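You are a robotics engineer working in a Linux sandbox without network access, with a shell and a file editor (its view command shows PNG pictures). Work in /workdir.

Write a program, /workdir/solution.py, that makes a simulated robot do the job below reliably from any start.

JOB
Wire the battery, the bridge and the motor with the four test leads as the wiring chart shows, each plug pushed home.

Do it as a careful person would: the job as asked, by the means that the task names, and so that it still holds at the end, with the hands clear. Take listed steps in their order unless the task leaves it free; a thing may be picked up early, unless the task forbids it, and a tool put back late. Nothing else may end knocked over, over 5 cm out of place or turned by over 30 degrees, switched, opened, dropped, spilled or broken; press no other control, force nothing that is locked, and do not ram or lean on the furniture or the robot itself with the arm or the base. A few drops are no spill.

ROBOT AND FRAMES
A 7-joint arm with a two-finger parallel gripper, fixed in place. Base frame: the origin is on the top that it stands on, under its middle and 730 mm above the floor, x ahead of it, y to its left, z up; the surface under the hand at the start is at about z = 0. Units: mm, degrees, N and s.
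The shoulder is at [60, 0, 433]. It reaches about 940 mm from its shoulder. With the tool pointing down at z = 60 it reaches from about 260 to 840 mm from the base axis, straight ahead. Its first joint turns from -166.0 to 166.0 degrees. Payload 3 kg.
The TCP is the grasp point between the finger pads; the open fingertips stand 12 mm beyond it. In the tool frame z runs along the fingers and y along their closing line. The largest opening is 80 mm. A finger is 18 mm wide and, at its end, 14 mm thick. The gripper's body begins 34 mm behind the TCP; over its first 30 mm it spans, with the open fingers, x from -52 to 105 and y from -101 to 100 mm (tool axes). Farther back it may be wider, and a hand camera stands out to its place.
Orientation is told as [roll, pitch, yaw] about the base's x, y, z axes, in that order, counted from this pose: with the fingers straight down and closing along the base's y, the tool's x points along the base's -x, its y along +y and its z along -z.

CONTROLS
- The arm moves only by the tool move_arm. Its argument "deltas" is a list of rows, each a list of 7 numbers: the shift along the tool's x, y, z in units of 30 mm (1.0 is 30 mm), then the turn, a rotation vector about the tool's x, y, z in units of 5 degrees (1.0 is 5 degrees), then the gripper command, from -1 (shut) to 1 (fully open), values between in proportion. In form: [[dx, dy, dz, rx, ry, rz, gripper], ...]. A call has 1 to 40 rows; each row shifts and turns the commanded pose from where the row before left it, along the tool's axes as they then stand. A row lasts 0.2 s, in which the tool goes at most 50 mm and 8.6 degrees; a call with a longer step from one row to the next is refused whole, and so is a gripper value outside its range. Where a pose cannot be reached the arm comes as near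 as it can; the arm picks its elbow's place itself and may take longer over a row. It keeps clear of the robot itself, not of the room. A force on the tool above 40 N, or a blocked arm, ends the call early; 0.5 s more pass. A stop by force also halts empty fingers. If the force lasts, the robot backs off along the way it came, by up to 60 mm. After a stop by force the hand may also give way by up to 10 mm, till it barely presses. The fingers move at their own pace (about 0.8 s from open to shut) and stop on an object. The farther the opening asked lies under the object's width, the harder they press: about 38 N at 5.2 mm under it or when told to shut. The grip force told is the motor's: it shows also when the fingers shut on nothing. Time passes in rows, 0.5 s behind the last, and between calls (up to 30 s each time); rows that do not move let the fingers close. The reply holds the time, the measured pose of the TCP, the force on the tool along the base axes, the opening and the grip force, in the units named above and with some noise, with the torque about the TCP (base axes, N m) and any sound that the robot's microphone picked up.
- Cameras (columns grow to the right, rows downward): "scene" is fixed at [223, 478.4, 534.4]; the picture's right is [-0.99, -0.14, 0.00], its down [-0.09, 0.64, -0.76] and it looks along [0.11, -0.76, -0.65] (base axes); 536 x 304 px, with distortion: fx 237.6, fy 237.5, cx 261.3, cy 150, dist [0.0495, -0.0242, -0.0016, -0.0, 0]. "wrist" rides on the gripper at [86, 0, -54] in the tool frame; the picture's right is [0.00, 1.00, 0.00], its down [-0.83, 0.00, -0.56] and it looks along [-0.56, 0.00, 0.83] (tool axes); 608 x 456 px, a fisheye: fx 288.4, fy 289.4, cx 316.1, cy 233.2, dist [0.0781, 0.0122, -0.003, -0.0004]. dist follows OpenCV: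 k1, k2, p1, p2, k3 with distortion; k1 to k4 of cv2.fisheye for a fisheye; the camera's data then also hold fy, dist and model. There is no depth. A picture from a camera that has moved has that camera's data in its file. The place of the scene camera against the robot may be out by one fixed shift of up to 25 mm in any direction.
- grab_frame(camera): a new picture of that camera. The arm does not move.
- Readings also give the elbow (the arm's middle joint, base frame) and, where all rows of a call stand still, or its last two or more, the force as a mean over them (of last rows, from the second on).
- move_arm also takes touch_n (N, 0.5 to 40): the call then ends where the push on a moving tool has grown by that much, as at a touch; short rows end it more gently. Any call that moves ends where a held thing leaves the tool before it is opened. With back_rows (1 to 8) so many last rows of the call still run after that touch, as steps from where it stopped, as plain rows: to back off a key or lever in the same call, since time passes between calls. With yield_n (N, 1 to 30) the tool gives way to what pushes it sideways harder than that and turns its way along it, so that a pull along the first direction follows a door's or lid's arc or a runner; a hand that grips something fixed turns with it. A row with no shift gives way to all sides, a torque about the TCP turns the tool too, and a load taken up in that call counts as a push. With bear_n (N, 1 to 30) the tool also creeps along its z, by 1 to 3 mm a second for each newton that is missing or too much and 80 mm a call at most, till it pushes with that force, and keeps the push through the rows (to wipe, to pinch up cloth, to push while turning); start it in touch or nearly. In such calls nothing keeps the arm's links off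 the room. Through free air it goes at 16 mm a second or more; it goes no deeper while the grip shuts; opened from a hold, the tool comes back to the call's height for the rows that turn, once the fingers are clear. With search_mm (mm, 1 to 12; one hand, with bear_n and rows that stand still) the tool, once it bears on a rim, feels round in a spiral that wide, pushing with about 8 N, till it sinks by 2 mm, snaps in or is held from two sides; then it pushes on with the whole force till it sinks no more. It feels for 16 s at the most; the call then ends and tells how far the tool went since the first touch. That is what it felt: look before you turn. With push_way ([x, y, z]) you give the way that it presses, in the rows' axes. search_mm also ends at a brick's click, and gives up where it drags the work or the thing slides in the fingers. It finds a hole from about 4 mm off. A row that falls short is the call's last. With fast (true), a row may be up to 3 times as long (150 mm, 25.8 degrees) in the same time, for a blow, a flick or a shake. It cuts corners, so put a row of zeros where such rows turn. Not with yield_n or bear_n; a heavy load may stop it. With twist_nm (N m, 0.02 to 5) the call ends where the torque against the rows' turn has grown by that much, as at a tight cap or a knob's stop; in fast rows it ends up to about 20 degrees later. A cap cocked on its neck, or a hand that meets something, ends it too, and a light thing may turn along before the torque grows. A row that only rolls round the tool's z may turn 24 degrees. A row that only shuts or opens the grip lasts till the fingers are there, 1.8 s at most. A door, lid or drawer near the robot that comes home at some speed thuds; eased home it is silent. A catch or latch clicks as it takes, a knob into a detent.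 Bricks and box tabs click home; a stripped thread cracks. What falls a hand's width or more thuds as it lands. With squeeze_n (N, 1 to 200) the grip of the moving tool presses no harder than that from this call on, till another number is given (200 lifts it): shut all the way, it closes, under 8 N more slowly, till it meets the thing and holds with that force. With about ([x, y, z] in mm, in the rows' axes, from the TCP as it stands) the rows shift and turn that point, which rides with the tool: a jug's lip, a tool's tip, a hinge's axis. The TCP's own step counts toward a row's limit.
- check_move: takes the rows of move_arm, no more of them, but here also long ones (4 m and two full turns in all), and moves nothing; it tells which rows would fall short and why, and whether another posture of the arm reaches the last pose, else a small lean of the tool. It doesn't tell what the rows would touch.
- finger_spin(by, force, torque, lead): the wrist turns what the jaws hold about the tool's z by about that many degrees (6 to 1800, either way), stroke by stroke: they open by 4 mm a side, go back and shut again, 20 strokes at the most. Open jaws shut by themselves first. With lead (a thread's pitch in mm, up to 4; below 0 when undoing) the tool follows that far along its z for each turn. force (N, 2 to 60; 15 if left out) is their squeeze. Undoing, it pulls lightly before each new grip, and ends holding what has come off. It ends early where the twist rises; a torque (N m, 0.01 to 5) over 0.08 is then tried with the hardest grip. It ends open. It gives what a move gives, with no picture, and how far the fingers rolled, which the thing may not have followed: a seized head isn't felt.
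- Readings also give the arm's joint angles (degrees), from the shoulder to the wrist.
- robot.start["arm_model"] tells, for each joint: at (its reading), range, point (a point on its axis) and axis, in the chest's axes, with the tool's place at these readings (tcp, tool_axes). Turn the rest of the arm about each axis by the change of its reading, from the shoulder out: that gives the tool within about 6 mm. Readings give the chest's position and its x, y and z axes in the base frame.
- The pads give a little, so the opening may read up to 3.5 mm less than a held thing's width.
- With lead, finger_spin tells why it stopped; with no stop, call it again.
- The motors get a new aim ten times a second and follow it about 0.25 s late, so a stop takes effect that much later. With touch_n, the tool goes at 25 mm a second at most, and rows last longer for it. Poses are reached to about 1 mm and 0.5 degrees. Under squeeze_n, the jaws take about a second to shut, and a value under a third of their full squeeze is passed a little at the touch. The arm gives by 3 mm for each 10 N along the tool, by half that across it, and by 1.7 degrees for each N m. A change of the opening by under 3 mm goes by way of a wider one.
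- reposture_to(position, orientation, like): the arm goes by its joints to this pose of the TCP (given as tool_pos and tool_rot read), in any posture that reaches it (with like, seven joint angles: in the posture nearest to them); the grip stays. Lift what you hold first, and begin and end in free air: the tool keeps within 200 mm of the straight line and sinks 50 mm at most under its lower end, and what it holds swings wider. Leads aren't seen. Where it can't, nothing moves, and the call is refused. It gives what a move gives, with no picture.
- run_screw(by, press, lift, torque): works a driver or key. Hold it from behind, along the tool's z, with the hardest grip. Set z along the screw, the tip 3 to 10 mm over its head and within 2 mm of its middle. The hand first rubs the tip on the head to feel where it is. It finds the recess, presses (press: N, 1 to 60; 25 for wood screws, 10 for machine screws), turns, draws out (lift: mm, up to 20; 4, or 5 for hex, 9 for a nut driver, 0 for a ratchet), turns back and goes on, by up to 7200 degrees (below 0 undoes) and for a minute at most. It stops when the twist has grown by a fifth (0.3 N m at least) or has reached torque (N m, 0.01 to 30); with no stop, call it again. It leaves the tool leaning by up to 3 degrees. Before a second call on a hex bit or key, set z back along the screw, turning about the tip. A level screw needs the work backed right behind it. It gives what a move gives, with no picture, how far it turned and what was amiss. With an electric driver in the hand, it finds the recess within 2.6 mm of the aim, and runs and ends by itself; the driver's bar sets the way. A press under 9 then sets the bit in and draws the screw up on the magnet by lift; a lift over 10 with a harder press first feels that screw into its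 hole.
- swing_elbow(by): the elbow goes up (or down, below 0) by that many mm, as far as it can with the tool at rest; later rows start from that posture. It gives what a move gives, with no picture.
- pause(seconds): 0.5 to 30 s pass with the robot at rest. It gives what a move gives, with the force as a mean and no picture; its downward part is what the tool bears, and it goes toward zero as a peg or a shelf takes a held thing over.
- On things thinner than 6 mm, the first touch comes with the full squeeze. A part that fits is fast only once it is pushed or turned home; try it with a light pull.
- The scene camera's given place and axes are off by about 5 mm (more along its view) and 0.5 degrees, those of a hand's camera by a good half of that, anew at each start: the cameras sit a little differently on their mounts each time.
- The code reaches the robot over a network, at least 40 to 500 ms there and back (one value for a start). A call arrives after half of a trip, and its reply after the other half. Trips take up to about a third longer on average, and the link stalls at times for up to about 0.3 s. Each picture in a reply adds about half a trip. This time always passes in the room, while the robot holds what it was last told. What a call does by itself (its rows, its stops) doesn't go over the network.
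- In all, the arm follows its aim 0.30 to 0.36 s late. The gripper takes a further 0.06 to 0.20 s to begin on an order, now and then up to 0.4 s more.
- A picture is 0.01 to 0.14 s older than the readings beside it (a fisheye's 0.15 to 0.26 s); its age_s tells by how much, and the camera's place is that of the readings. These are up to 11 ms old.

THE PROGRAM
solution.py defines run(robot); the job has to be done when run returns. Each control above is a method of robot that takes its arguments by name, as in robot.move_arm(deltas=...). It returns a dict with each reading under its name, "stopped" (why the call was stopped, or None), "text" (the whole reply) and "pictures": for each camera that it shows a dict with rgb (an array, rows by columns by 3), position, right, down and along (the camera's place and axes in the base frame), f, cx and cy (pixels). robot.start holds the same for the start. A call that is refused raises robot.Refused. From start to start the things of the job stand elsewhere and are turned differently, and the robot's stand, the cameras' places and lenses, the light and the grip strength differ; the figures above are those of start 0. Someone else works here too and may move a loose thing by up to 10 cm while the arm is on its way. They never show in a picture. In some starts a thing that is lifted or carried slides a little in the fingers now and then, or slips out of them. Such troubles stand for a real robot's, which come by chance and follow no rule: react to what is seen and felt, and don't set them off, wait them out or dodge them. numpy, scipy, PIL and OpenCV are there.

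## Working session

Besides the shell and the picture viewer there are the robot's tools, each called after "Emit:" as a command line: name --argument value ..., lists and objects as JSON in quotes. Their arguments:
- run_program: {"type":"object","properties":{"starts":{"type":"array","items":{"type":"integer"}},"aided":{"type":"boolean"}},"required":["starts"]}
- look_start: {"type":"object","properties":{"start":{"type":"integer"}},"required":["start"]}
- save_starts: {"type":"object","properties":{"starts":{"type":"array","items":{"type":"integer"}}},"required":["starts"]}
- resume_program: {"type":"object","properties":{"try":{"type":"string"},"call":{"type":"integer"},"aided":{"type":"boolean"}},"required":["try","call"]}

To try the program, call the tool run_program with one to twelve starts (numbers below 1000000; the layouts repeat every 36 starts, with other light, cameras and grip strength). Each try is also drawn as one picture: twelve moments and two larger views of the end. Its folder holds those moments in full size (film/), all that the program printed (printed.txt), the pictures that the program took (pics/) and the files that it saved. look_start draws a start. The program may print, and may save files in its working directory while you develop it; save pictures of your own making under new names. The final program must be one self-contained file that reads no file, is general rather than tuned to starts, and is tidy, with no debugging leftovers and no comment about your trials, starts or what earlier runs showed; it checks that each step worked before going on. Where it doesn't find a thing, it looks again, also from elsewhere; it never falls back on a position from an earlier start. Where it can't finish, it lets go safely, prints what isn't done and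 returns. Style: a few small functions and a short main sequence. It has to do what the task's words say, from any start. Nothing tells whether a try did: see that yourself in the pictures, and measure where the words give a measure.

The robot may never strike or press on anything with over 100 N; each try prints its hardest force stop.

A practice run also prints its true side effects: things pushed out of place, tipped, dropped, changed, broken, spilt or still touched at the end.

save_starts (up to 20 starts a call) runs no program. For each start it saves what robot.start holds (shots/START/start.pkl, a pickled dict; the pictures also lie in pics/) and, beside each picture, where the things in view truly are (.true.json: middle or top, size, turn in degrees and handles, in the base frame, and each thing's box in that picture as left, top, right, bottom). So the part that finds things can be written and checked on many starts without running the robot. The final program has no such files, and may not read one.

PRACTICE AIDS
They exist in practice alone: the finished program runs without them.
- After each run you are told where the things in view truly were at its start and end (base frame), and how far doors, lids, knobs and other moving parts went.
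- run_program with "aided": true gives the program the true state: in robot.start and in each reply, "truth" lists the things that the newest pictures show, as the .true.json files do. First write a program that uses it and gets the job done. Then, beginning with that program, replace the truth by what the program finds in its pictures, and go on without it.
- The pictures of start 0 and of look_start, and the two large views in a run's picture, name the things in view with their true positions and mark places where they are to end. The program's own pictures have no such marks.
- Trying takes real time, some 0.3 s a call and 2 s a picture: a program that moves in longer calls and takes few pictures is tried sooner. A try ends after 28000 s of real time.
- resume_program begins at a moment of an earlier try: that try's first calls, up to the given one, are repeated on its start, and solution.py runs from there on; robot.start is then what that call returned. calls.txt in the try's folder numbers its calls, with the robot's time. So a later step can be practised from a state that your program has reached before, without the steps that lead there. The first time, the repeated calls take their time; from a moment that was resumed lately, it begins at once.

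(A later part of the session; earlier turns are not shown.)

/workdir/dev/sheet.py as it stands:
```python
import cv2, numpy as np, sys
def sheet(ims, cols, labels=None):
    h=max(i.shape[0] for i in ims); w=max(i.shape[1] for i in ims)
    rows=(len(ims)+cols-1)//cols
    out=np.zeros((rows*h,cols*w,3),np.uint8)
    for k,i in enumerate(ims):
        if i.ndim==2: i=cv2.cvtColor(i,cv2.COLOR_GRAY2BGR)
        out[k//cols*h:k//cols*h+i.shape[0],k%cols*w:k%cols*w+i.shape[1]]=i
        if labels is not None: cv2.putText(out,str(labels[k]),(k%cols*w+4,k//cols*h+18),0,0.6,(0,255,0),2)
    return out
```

Emit:
run_program --starts '[108,109,110,111,112,113,114,115,116,117,118,119]'

```text
start 108: the program ran to its end; ended at 649 s after 304 calls; force stops 0; side effects: none; picture: runs/023_start108/film.png
truly, at the start (base frame, mm): red test lead middle [230.0, 216.0, 2.0]; red test plug middle [330.0, 144.0, 6.0], turned -116.0 degrees; red test plug middle [348.0, 181.0, 6.0], turned -116.0 degrees; black test lead middle [349.0, 256.0, 2.0]; black test plug middle [464.0, 213.0, 6.0], turned -101.0 degrees; black test plug middle [471.0, 254.0, 6.0], turned -101.0 degrees; blue test lead middle [707.0, 161.0, 2.0]; blue test plug middle [585.0, 171.0, 6.0], turned 76.0 degrees; blue test plug middle [596.0, 211.0, 6.0], turned 76.0 degrees; yellow test lead middle [709.0, 242.0, 2.0]; yellow test plug middle [588.0, 263.0, 6.0], turned 71.0 degrees; yellow test plug middle [602.0, 302.0, 6.0], turned 71.0 degrees
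truly, at the end (base frame, mm): red test lead middle [307.0, 365.0, 49.0]; red test plug middle [222.0, 383.0, 53.0], turned 99.0 degrees; red test plug middle [390.0, 383.0, 53.0], turned -139.0 degrees; black test lead middle [335.0, 405.0, 57.0]; black test plug middle [432.0, 383.0, 53.0], turned -140.0 degrees; black test plug middle [264.0, 383.0, 53.0], turned 10.0 degrees; blue test lead middle [580.0, 379.0, 67.0]; blue test plug middle [714.0, 383.0, 53.0], turned -89.0 degrees; blue test plug middle [474.0, 383.0, 53.0], turned -140.0 degrees; yellow test lead middle [613.0, 389.0, 68.0]; yellow test plug middle [516.0, 383.0, 53.0], turned -130.0 degrees; yellow test plug middle [756.0, 383.0, 53.0], turned 10.0 degrees

start 109: the program ran to its end; ended at 667 s after 322 calls; force stops 0; side effects: none; picture: runs/023_start109/film.png
truly, at the start (base frame, mm): red test lead middle [383.0, 3.0, 2.0]; red test plug middle [504.0, 21.0, 6.0], turned -71.0 degrees; red test plug middle [491.0, 61.0, 6.0], turned -71.0 degrees; black test lead middle [351.0, 121.0, 2.0]; black test plug middle [473.0, 130.0, 6.0], turned -76.0 degrees; black test plug middle [462.0, 171.0, 6.0], turned -76.0 degrees; blue test lead middle [738.0, 55.0, 2.0]; blue test plug middle [616.0, 63.0, 6.0], turned 76.0 degrees; blue test plug middle [626.0, 104.0, 6.0], turned 76.0 degrees; yellow test lead middle [737.0, 208.0, 2.0]; yellow test plug middle [630.0, 152.0, 6.0], turned 113.0 degrees; yellow test plug middle [614.0, 191.0, 6.0], turned 113.0 degrees
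truly, at the end (base frame, mm): red test lead middle [313.0, 266.0, 53.0]; red test plug middle [222.0, 283.0, 53.0], turned 50.0 degrees; red test plug middle [390.0, 283.0, 53.0], turned -131.0 degrees; black test lead middle [335.0, 304.0, 57.0]; black test plug middle [432.0, 283.0, 53.0], turned -139.0 degrees; black test plug middle [264.0, 283.0, 53.0], turned 20.0 degrees; blue test lead middle [579.0, 277.0, 66.0]; blue test plug middle [714.0, 283.0, 53.0], turned -90.0 degrees; blue test plug middle [474.0, 283.0, 53.0], turned -140.0 degrees; yellow test lead middle [614.0, 275.0, 75.0]; yellow test plug middle [516.0, 283.0, 53.0], turned -130.0 degrees; yellow test plug middle [756.0, 283.0, 53.0], turned 100.0 degrees; wiring chart middle [503.0, 471.0, 133.0], turned 4.0 degrees

start 110: the program ran to its end; ended at 646 s after 298 calls; force stops 0; side effects: none; picture: runs/023_start110/film.png
truly, at the start (base frame, mm): red test lead middle [269.0, -238.0, 2.0]; red test plug middle [383.0, -282.0, 6.0], turned -102.0 degrees; red test plug middle [391.0, -241.0, 6.0], turned -102.0 degrees; black test lead middle [274.0, -19.0, 2.0]; black test plug middle [347.0, -118.0, 6.0], turned -134.0 degrees; black test plug middle [376.0, -88.0, 6.0], turned -134.0 degrees; blue test lead middle [469.0, -456.0, 2.0]; blue test plug middle [421.0, -344.0, 6.0], turned 13.0 degrees; blue test plug middle [462.0, -334.0, 6.0], turned 13.0 degrees; yellow test lead middle [538.0, -305.0, 2.0]; yellow test plug middle [441.0, -230.0, 6.0], turned 43.0 degrees; yellow test plug middle [471.0, -201.0, 6.0], turned 43.0 degrees
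truly, at the end (base frame, mm): red test lead middle [433.0, -23.0, 58.0]; red test plug middle [476.0, -76.0, 53.0], turned 175.0 degrees; red test plug middle [357.0, 43.0, 53.0], turned -96.0 degrees; black test lead middle [439.0, -35.0, 60.0]; black test plug middle [506.0, -105.0, 53.0], turned 175.0 degrees; black test plug middle [387.0, 13.0, 53.0], turned -25.0 degrees; blue test lead middle [616.0, -208.0, 69.0]; blue test plug middle [705.0, -305.0, 53.0], turned -136.0 degrees; blue test plug middle [535.0, -135.0, 53.0], turned 175.0 degrees; yellow test lead middle [633.0, -234.0, 74.0]; yellow test plug middle [565.0, -165.0, 53.0], turned -175.0 degrees; yellow test plug middle [735.0, -334.0, 53.0], turned 56.0 degrees; wiring chart middle [681.0, -33.0, 133.0], turned -48.0 degrees

start 111: the program ran to its end; ended at 679 s after 302 calls; force stops 0; side effects: none; picture: runs/023_start111/film.png
truly, at the start (base frame, mm): red test lead middle [287.0, -102.0, 2.0]; red test plug middle [366.0, -196.0, 6.0], turned -130.0 degrees; red test plug middle [393.0, -164.0, 6.0], turned -130.0 degrees; black test lead middle [333.0, 23.0, 2.0]; black test plug middle [391.0, -85.0, 6.0], turned -142.0 degrees; black test plug middle [424.0, -60.0, 6.0], turned -141.0 degrees; blue test lead middle [562.0, -376.0, 2.0]; blue test plug middle [451.0, -324.0, 6.0], turned 55.0 degrees; blue test plug middle [475.0, -290.0, 6.0], turned 55.0 degrees; yellow test lead middle [680.0, -336.0, 2.0]; yellow test plug middle [565.0, -297.0, 6.0], turned 66.0 degrees; yellow test plug middle [583.0, -258.0, 6.0], turned 66.0 degrees; wiring chart middle [689.0, 36.0, 133.0], turned -45.0 degrees
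truly, at the end (base frame, mm): red test lead middle [445.0, 1.0, 52.0]; red test plug middle [393.0, 79.0, 53.0], turned -15.0 degrees; red test plug middle [511.0, -40.0, 53.0], turned 175.0 degrees; black test lead middle [488.0, 13.0, 58.0]; black test plug middle [541.0, -70.0, 53.0], turned 175.0 degrees; black test plug middle [422.0, 49.0, 53.0], turned -35.0 degrees; blue test lead middle [645.0, -167.0, 67.0]; blue test plug middle [740.0, -269.0, 53.0], turned -134.0 degrees; blue test plug middle [571.0, -100.0, 53.0], turned 175.0 degrees; yellow test lead middle [679.0, -189.0, 69.0]; yellow test plug middle [600.0, -129.0, 53.0], turned -175.0 degrees; yellow test plug middle [770.0, -299.0, 53.0], turned -35.0 degrees; wiring chart middle [689.0, 36.0, 133.0], turned -45.0 degrees

start 112: the program ran to its end; ended at 822 s after 348 calls; force stops 0; side effects: none; picture: runs/023_start112/film.png
truly, at the start (base frame, mm): red test lead middle [151.0, -357.0, 2.0]; red test plug middle [102.0, -467.0, 6.0], turned 161.0 degrees; red test plug middle [142.0, -481.0, 6.0], turned 161.0 degrees; black test lead middle [246.0, -235.0, 2.0]; black test plug middle [188.0, -343.0, 6.0], turned 161.0 degrees; black test plug middle [228.0, -356.0, 6.0], turned 161.0 degrees; blue test lead middle [152.0, -600.0, 2.0]; blue test plug middle [190.0, -497.0, 6.0], turned -11.0 degrees; blue test plug middle [232.0, -504.0, 6.0], turned -11.0 degrees; yellow test lead middle [207.0, -718.0, 2.0]; yellow test plug middle [181.0, -598.0, 6.0], turned 2.0 degrees; yellow test plug middle [223.0, -596.0, 6.0], turned 2.0 degrees
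truly, at the end (base frame, mm): red test lead middle [316.0, -300.0, 50.0]; red test plug middle [333.0, -222.0, 53.0], turned 20.0 degrees; red test plug middle [333.0, -390.0, 53.0], turned 130.0 degrees; black test lead middle [333.0, -337.0, 54.0]; black test plug middle [333.0, -264.0, 53.0], turned 9.0 degrees; black test plug middle [333.0, -432.0, 53.0], turned 130.0 degrees; blue test lead middle [316.0, -591.0, 56.0]; blue test plug middle [333.0, -474.0, 53.0], turned 130.0 degrees; blue test plug middle [333.0, -714.0, 53.0], turned -89.0 degrees; yellow test lead middle [326.0, -629.0, 78.0]; yellow test plug middle [333.0, -516.0, 53.0], turned 141.0 degrees; yellow test plug middle [333.0, -756.0, 53.0], turned 90.0 degrees; wiring chart middle [531.0, -498.0, 133.0], turned -90.0 degrees

start 113: the program ran to its end; ended at 789 s after 323 calls; force stops 0; side effects: none; picture: runs/023_start113/film.png
truly, at the start (base frame, mm): red test lead middle [329.0, 15.0, 2.0]; red test plug middle [415.0, -73.0, 6.0], turned -126.0 degrees; red test plug middle [439.0, -39.0, 6.0], turned -126.0 degrees; black test lead middle [296.0, 86.0, 3.0]; black test plug middle [411.0, 51.0, 6.0], turned -102.0 degrees; black test plug middle [419.0, 92.0, 6.0], turned -102.0 degrees; blue test lead middle [685.0, -111.0, 2.0]; blue test plug middle [569.0, -72.0, 6.0], turned 61.0 degrees; blue test plug middle [589.0, -35.0, 6.0], turned 61.0 degrees; yellow test lead middle [634.0, 27.0, 2.0]; yellow test plug middle [514.0, 5.0, 6.0], turned 90.0 degrees; yellow test plug middle [513.0, 48.0, 6.0], turned 90.0 degrees
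truly, at the end (base frame, mm): red test lead middle [315.0, 170.0, 53.0]; red test plug middle [222.0, 183.0, 53.0], turned 50.0 degrees; red test plug middle [390.0, 183.0, 53.0], turned -131.0 degrees; black test lead middle [334.0, 207.0, 58.0]; black test plug middle [432.0, 183.0, 53.0], turned -140.0 degrees; black test plug middle [264.0, 183.0, 53.0], turned 40.0 degrees; blue test lead middle [580.0, 182.0, 67.0]; blue test plug middle [714.0, 183.0, 53.0], turned -89.0 degrees; blue test plug middle [474.0, 183.0, 53.0], turned -140.0 degrees; yellow test lead middle [613.0, 191.0, 68.0]; yellow test plug middle [516.0, 183.0, 53.0], turned -130.0 degrees; yellow test plug middle [756.0, 183.0, 53.0], turned 10.0 degrees; wiring chart middle [501.0, 368.0, 133.0], turned 1.0 degrees

start 114: the program ran to its end; ended at 642 s after 319 calls; force stops 0; side effects: none; picture: runs/023_start114/film.png
truly, at the start (base frame, mm): red test lead middle [259.0, 233.0, 2.0]; red test plug middle [357.0, 159.0, 6.0], turned -117.0 degrees; red test plug middle [376.0, 197.0, 6.0], turned -117.0 degrees; black test lead middle [248.0, 304.0, 4.0]; black test plug middle [358.0, 258.0, 6.0], turned -109.0 degrees; black test plug middle [371.0, 297.0, 6.0], turned -109.0 degrees; blue test lead middle [689.0, 137.0, 2.0]; blue test plug middle [567.0, 131.0, 6.0], turned 83.0 degrees; blue test plug middle [572.0, 173.0, 6.0], turned 83.0 degrees; yellow test lead middle [601.0, 199.0, 2.0]; yellow test plug middle [476.0, 215.0, 6.0], turned 61.0 degrees; yellow test plug middle [496.0, 252.0, 6.0], turned 61.0 degrees; wiring chart middle [464.0, 573.0, 133.0], turned 1.0 degrees
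truly, at the end (base frame, mm): red test lead middle [314.0, 365.0, 53.0]; red test plug middle [222.0, 383.0, 53.0], turned 10.0 degrees; red test plug middle [390.0, 383.0, 53.0], turned -140.0 degrees; black test lead middle [327.0, 402.0, 58.0]; black test plug middle [432.0, 383.0, 53.0], turned -140.0 degrees; black test plug middle [264.0, 383.0, 53.0], turned 10.0 degrees; blue test lead middle [578.0, 393.0, 67.0]; blue test plug middle [474.0, 383.0, 53.0], turned -140.0 degrees; blue test plug middle [714.0, 383.0, 53.0], turned 91.0 degrees; yellow test lead middle [617.0, 386.0, 74.0]; yellow test plug middle [756.0, 383.0, 53.0], turned -80.0 degrees; yellow test plug middle [516.0, 383.0, 53.0], turned -131.0 degrees; wiring chart middle [464.0, 573.0, 133.0], turned 1.0 degrees

start 115: the program ran to its end; ended at 673 s after 334 calls; force stops 0; side effects: none; picture: runs/023_start115/film.png
truly, at the start (base frame, mm): red test lead middle [-23.0, 256.0, 3.0]; red test plug middle [81.0, 325.0, 6.0], turned -44.0 degrees; red test plug middle [49.0, 352.0, 6.0], turned -47.0 degrees; black test lead middle [30.0, 343.0, 2.0]; black test plug middle [106.0, 442.0, 6.0], turned -24.0 degrees; black test plug middle [65.0, 457.0, 6.0], turned -33.0 degrees; blue test lead middle [341.0, 665.0, 4.0]; blue test plug middle [339.0, 543.0, 6.0], turned 169.0 degrees; blue test plug middle [298.0, 550.0, 6.0], turned 169.0 degrees; yellow test lead middle [308.0, 607.0, 2.0]; yellow test plug middle [193.0, 564.0, 6.0], turned 101.0 degrees; yellow test plug middle [185.0, 606.0, 6.0], turned 101.0 degrees; wiring chart middle [-56.0, 759.0, 133.0], turned 45.0 degrees
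truly, at the end (base frame, mm): red test lead middle [-32.0, 453.0, 55.0]; red test plug middle [5.0, 547.0, 53.0], turned -84.0 degrees; red test plug middle [-114.0, 428.0, 53.0], turned 55.0 degrees; black test lead middle [-27.0, 506.0, 58.0]; black test plug middle [-85.0, 458.0, 53.0], turned 145.0 degrees; black test plug middle [35.0, 576.0, 53.0], turned -94.0 degrees; blue test lead middle [144.0, 668.0, 67.0]; blue test plug middle [234.0, 776.0, 53.0], turned 46.0 degrees; blue test plug middle [64.0, 606.0, 53.0], turned -95.0 degrees; yellow test lead middle [162.0, 711.0, 74.0]; yellow test plug middle [94.0, 636.0, 53.0], turned -85.0 degrees; yellow test plug middle [264.0, 806.0, 53.0], turned 45.0 degrees; wiring chart middle [-56.0, 759.0, 133.0], turned 45.0 degrees

start 116: the program ran to its end; ended at 691 s after 333 calls; force stops 0; side effects: none; picture: runs/023_start116/film.png
truly, at the start (base frame, mm): red test lead middle [24.0, 331.0, 4.0]; red test plug middle [143.0, 354.0, 6.0], turned -64.0 degrees; red test plug middle [130.0, 395.0, 6.0], turned -68.0 degrees; black test lead middle [36.0, 326.0, 4.0]; black test plug middle [86.0, 439.0, 6.0], turned -12.0 degrees; black test plug middle [44.0, 446.0, 6.0], turned -22.0 degrees; blue test lead middle [265.0, 616.0, 2.0]; blue test plug middle [269.0, 494.0, 6.0], turned 172.0 degrees; blue test plug middle [227.0, 500.0, 6.0], turned 172.0 degrees; yellow test lead middle [272.0, 697.0, 3.0]; yellow test plug middle [220.0, 589.0, 6.0], turned 152.0 degrees; yellow test plug middle [183.0, 609.0, 6.0], turned 152.0 degrees; wiring chart middle [-79.0, 712.0, 133.0], turned 40.0 degrees
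truly, at the end (base frame, mm): red test lead middle [-43.0, 469.0, 50.0]; red test plug middle [5.0, 547.0, 53.0], turned -85.0 degrees; black test lead middle [-4.0, 502.0, 53.0]; black test plug middle [35.0, 576.0, 53.0], turned 85.0 degrees; black test plug middle [-84.0, 457.0, 53.0], turned -126.0 degrees; blue test lead middle [132.0, 692.0, 63.0]; blue test plug middle [64.0, 606.0, 53.0], turned -94.0 degrees; blue test plug middle [234.0, 776.0, 53.0], turned 45.0 degrees; yellow test lead middle [151.0, 715.0, 74.0]; yellow test plug middle [94.0, 636.0, 53.0], turned -85.0 degrees; yellow test plug middle [264.0, 806.0, 53.0], turned 45.0 degrees; wiring chart middle [-79.0, 712.0, 133.0], turned 40.0 degrees

start 117: the program ran to its end; ended at 848 s after 367 calls; force stops 0; side effects: none; picture: runs/023_start117/film.png
truly, at the start (base frame, mm): red test lead middle [328.0, 64.0, 2.0]; red test plug middle [436.0, 6.0, 6.0], turned -108.0 degrees; red test plug middle [449.0, 46.0, 6.0], turned -108.0 degrees; black test lead middle [256.0, 131.0, 3.0]; black test plug middle [367.0, 84.0, 6.0], turned -108.0 degrees; black test plug middle [380.0, 124.0, 6.0], turned -108.0 degrees; blue test lead middle [651.0, 103.0, 2.0]; blue test plug middle [565.0, 16.0, 6.0], turned 125.0 degrees; blue test plug middle [541.0, 51.0, 6.0], turned 125.0 degrees; yellow test lead middle [690.0, 160.0, 3.0]; yellow test plug middle [586.0, 121.0, 6.0], turned 120.0 degrees; yellow test plug middle [565.0, 157.0, 6.0], turned 120.0 degrees; wiring chart middle [490.0, 404.0, 133.0], turned 0.0 degrees
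truly, at the end (base frame, mm): red test lead middle [299.0, 218.0, 49.0]; red test plug middle [390.0, 233.0, 53.0], turned -130.0 degrees; red test plug middle [222.0, 233.0, 53.0], turned 50.0 degrees; black test lead middle [337.0, 256.0, 60.0]; black test plug middle [432.0, 233.0, 53.0], turned -141.0 degrees; black test plug middle [264.0, 232.0, 53.0], turned 20.0 degrees; blue test lead middle [575.0, 238.0, 66.0]; blue test plug middle [714.0, 233.0, 53.0], turned -90.0 degrees; blue test plug middle [474.0, 233.0, 53.0], turned -140.0 degrees; yellow test lead middle [616.0, 232.0, 75.0]; yellow test plug middle [516.0, 233.0, 53.0], turned -130.0 degrees; yellow test plug middle [756.0, 233.0, 54.0], turned 100.0 degrees; wiring chart middle [490.0, 404.0, 133.0], turned 0.0 degrees

start 118: the program ran to its end; ended at 698 s after 318 calls; force stops 0; side effects: none; picture: runs/023_start118/film.png
truly, at the start (base frame, mm): red test lead middle [351.0, -98.0, 2.0]; red test plug middle [471.0, -77.0, 6.0], turned -70.0 degrees; red test plug middle [457.0, -37.0, 6.0], turned -70.0 degrees; black test lead middle [322.0, 17.0, 2.0]; black test plug middle [442.0, 46.0, 6.0], turned -66.0 degrees; black test plug middle [425.0, 84.0, 6.0], turned -66.0 degrees; blue test lead middle [671.0, -105.0, 2.0]; blue test plug middle [554.0, -70.0, 6.0], turned 64.0 degrees; blue test plug middle [572.0, -32.0, 6.0], turned 64.0 degrees; yellow test lead middle [719.0, 103.0, 2.0]; yellow test plug middle [610.0, 54.0, 6.0], turned 110.0 degrees; yellow test plug middle [595.0, 94.0, 6.0], turned 110.0 degrees
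truly, at the end (base frame, mm): red test lead middle [324.0, 189.0, 60.0]; red test plug middle [390.0, 183.0, 53.0], turned -130.0 degrees; red test plug middle [222.0, 183.0, 53.0], turned -40.0 degrees; black test lead middle [362.0, 189.0, 71.0]; black test plug middle [432.0, 183.0, 53.0], turned -140.0 degrees; black test plug middle [264.0, 183.0, 53.0], turned -50.0 degrees; blue test lead middle [579.0, 178.0, 66.0]; blue test plug middle [714.0, 183.0, 53.0], turned -90.0 degrees; blue test plug middle [474.0, 183.0, 53.0], turned -140.0 degrees; yellow test lead middle [613.0, 175.0, 75.0]; yellow test plug middle [516.0, 183.0, 53.0], turned -130.0 degrees; yellow test plug middle [756.0, 183.0, 53.0], turned 101.0 degrees; wiring chart middle [455.0, 348.0, 133.0], turned -3.0 degrees

start 119: the program ran to its end; ended at 698 s after 350 calls; force stops 0; side effects: none; picture: runs/023_start119/film.png
truly, at the start (base frame, mm): red test lead middle [239.0, 167.0, 2.0]; red test plug middle [357.0, 134.0, 6.0], turned -96.0 degrees; red test plug middle [361.0, 176.0, 6.0], turned -96.0 degrees; black test lead middle [294.0, 284.0, 2.0]; black test plug middle [397.0, 228.0, 6.0], turned -119.0 degrees; black test plug middle [418.0, 265.0, 6.0], turned -119.0 degrees; blue test lead middle [712.0, 109.0, 2.0]; blue test plug middle [601.0, 158.0, 6.0], turned 56.0 degrees; blue test plug middle [624.0, 193.0, 6.0], turned 56.0 degrees; yellow test lead middle [637.0, 220.0, 2.0]; yellow test plug middle [527.0, 170.0, 6.0], turned 71.0 degrees; yellow test plug middle [541.0, 210.0, 6.0], turned 71.0 degrees; wiring chart middle [486.0, 556.0, 133.0], turned 0.0 degrees
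truly, at the end (base frame, mm): red test lead middle [314.0, 367.0, 55.0]; red test plug middle [222.0, 383.0, 53.0], turned 10.0 degrees; red test plug middle [390.0, 383.0, 53.0], turned -140.0 degrees; black test lead middle [350.0, 360.0, 55.0]; black test plug middle [432.0, 383.0, 53.0], turned -141.0 degrees; black test plug middle [264.0, 383.0, 53.0], turned -80.0 degrees; blue test lead middle [580.0, 374.0, 65.0]; blue test plug middle [714.0, 383.0, 53.0], turned -90.0 degrees; blue test plug middle [474.0, 383.0, 53.0], turned -140.0 degrees; yellow test lead middle [612.0, 387.0, 65.0]; yellow test plug middle [756.0, 383.0, 53.0], turned -170.0 degrees; yellow test plug middle [516.0, 383.0, 53.0], turned -130.0 degrees; wiring chart middle [486.0, 556.0, 133.0], turned 0.0 degrees
```

View /workdir/runs/023_start116/film.png

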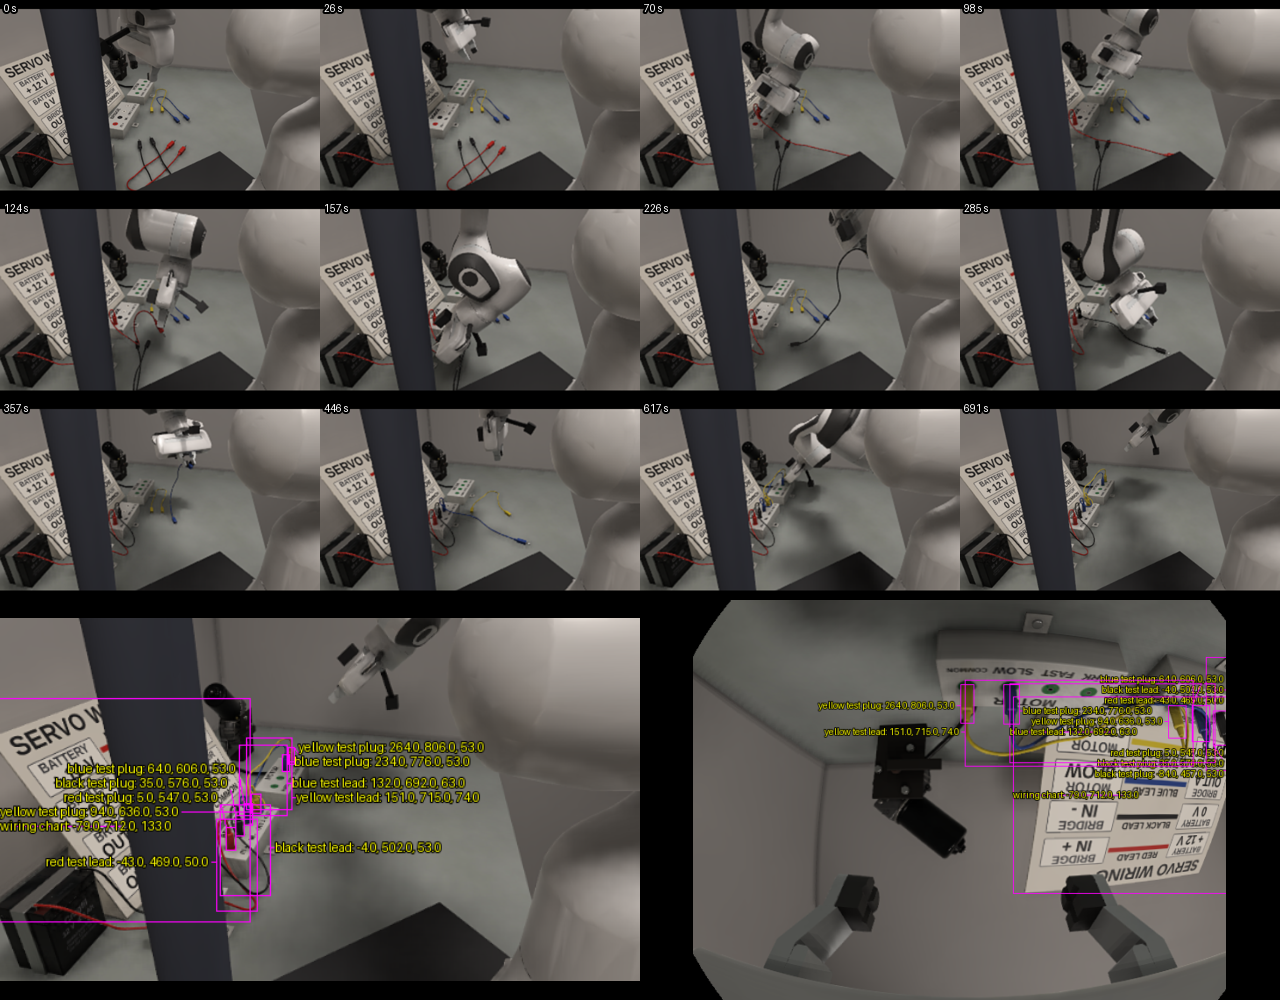

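```bash
cd /workdir; cat runs/023_*/printed.txt; ls runs/023_start116 runs/023_start116/pics | tr '\n' ' ' | cut -c1-300; cd dev; python - <<'E'
import cv2,glob
from sheet import sheet
F=sorted(glob.glob('/workdir/runs/023_start116/pics/*wrist.png'))[-8:]
cv2.imwrite('a.png',sheet([cv2.imread(f)[130:350,150:480] for f in F],4,[f[-13:-10] for f in F]))
E
```

```text
runs/023_start116: calls.txt film film.png pics printed.txt solution.py  runs/023_start116/pics: 000_scene.json 000_scene.png 000_wrist.json 000_wrist.png 005_wrist.json 005_wrist.png 007_wrist.json 007_wrist.png 010_wrist.json 010_wrist.png 013_wrist.json 013_wrist.png 016_wrist.json 016_wrist.png 
```

View /workdir/dev/a.png

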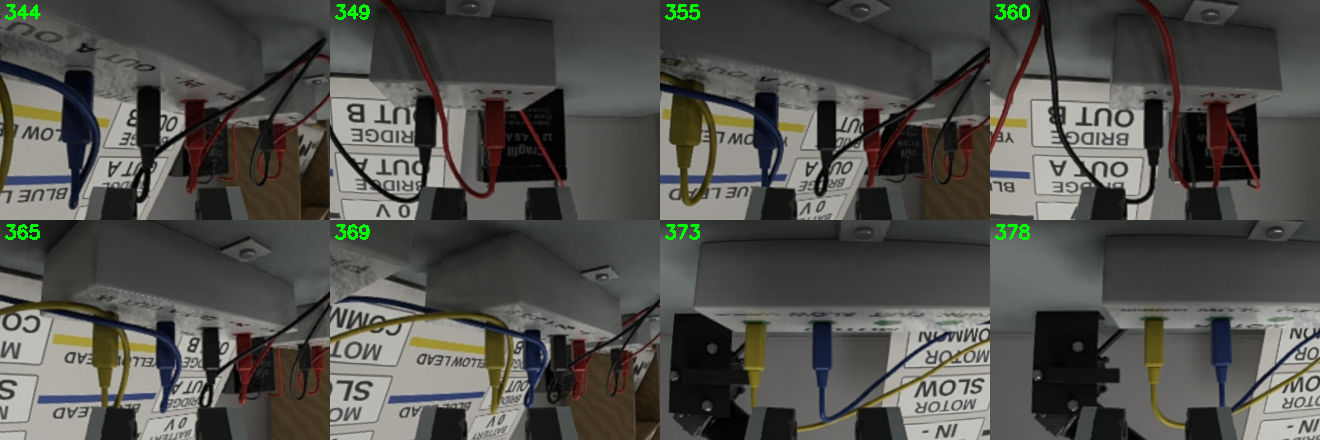

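```bash
cd /workdir; awk 'length>130 && !/say\(/ && !/# dbg/{print FILENAME":"FNR": "$0}' src/[0-9]*.py | sed 's/src\///' | cut -c1-200
```

```text
1_base.py:28:                  [85, -55, 35, 85, 35, 40, 90], [80, -40, -10, 65, 5, 45, 20], [70, -28, -15, 95, 0, 58, 10], [60, -15, -20, 125, 0, 70, 0]]
1_base.py:114:         seeds = [[bearing - q3, 30, q3, 120, q5, 30, q7] for q3, q5, q7 in product((-40, -20, 0, 20, 40), (-70, 0, 70), (-160, -50, 60))]
1_base.py:117:         strain = (q[:, 2] / 45) ** 2 + (q[:, 4] / 120) ** 2 + 3 * (tight ** 2).sum(1) + 50 * (q[:, 1] < -40) + ((62 - q[:, 3]).clip(0) / 11) ** 2
1_base.py:193:                 if self.read(self.robot.reposture_to(position=tcp.tolist(), orientation=angles.tolist(), like=like.tolist()))["stopped"]:
2_row.py:39:         v = ndimage.map_coordinates(dark, ((red + np.outer([0.5, 1, 1.5], along * PITCH) - points[0, 0])[:, :2] / step).T, order=1)
2_row.py:45:     return np.array([first + along * PITCH * k for first, n in ((battery, 2), (bridge, 4), (motor - 1.5 * PITCH * along, 4)) for k in range(n)])
2_row.py:80:         return np.r_[np.concatenate([(fitted[n, k] - uv) / 0.3 for n, k, uv in seen]), x[:3] / 4, x[3:6] / 0.4, (gaps - PITCH) / 0.2, (x[26:] - TOP) / 5]
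3_bench.py:50:         return np.mean([np.max([view.lookup(view.tints[colour], points) for colour in COLOURS if colour != but], 0) for view in self.views])
4_see.py:37:     return np.array([s ** 0, s, s * s, t, s * t]), np.where(weight > 0, weight / weight.clip(0).sum(), -weight / weight.clip(None, 0).sum())
4_see.py:53:         shown, hidden = (cv2.remap(image, u, v, cv2.INTER_LINEAR, borderValue=edge) for image, edge in ((view.tints[colour], 0), (view.hidden, 1)))
4_see.py:75:     plug = max(plug, fit_plug(views, colour, plug.centre[None], -plug.axis[None], [2, 2, 1, 0.1, 0.1, 0.1]), key=lambda fit: fit.score)
4_see.py:76:     flat = fit_plug(views, colour, plug.centre[None] * [1, 1, 0] + 6 * UP, plug.axis[None] * [1, 1, 0], [1.5, 1.5, 0, 0.07, 0.07, 0])
4_see.py:93:         thick = ndimage.gaussian_filter(np.minimum(tints[0][..., k] + hidden[0], tints[1][..., k] + hidden[1]), (0, 2, 2)) * weight
4_see.py:108:     lenses = sorted([((near, -270 - front, 340), 8), ((near + 170, -140 - front, 340), 28)], key=lambda view: abs(view[0][0] - hand.p[0]))
4_see.py:117:     seen = fit_plug([tint(picture, gap(picture.position, plug.centre))], plug.colour, centres, np.tile(plug.axis, (len(centres), 1)), [1, 1, 0, 0.08, 0.08, 0])
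5_plan.py:36:         tips, heading, along = (p + 4 * R[:, 2]) * [1, 1, 0] + (plug.centre[2] - 4) * UP, heading_of(R[:, 0]), np.arange(-10, 11, 2)
5_plan.py:43:         return np.mean([strain_at(hand, p, R) for p, R, _ in grips]) if all(bench.is_clear(*grip, plug) for grip in grips) else np.inf
5_plan.py:45:     doubt = 4 * (1 - plug.score) + 2.5 * sum(other.colour == plug.colour and gap(other.centre, plug.centre) < 10 for other in bench.tried)
5_plan.py:46:     costs = [doubt + crowding(*grip_pose(plug, *manner)) + np.abs(manner) @ [0, 1 / 15, 1 / 25, 1 / 20, 1 / 6] for manner in manners]
5_plan.py:60:             clutter = sum(bench.clutter(centre, heading, np.arange(-size - 8, size, 3), np.arange(-size, size, 3), plug.colour) for size in (38, 62))
5_plan.py:61:             options.append((100 * clutter + gap(centre, plug.centre) / 100 + max(0, 210 + centre[1]) / 30, Plug(plug.colour, centre, way(heading), 1)))
5_plan.py:68:     tail, lengths = (bench.sockets[anchor], range(200, 281, 20)) if anchor else (plug.centre - 130 * plug.axis, range(130, 271, 20))
5_plan.py:108:     return pose(cheapest(bench, [(abs(heading - liked) / 20, heading) for heading in range(-130, -39, 10)], further_cost)[1] or -90)
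6_act.py:86:     The lead is then taut, and with the hand turned it passes beside the fingers, not under the plug. Return the hand's pose for home.
6_act.py:237:     survey(hand, bench, (170 if colour in ("red", "black") else 330) + 60 * (bench.whim() - bench.whim()), 50 if anchor and bench.failures[socket] % 2 == 0 else 0)
6_act.py:242:     cost, manner, plug, *_ = min([nothing] + [(*plan_grip(hand, bench, plug, LEANING), plug) for plug in flat], key=lambda plan: plan[0])
6_act.py:246:     cost, manner, place, plug = min([nothing] + [(*plan_shift(hand, bench, plug), plug) for plug in plugs], key=lambda plan: plan[0])
```

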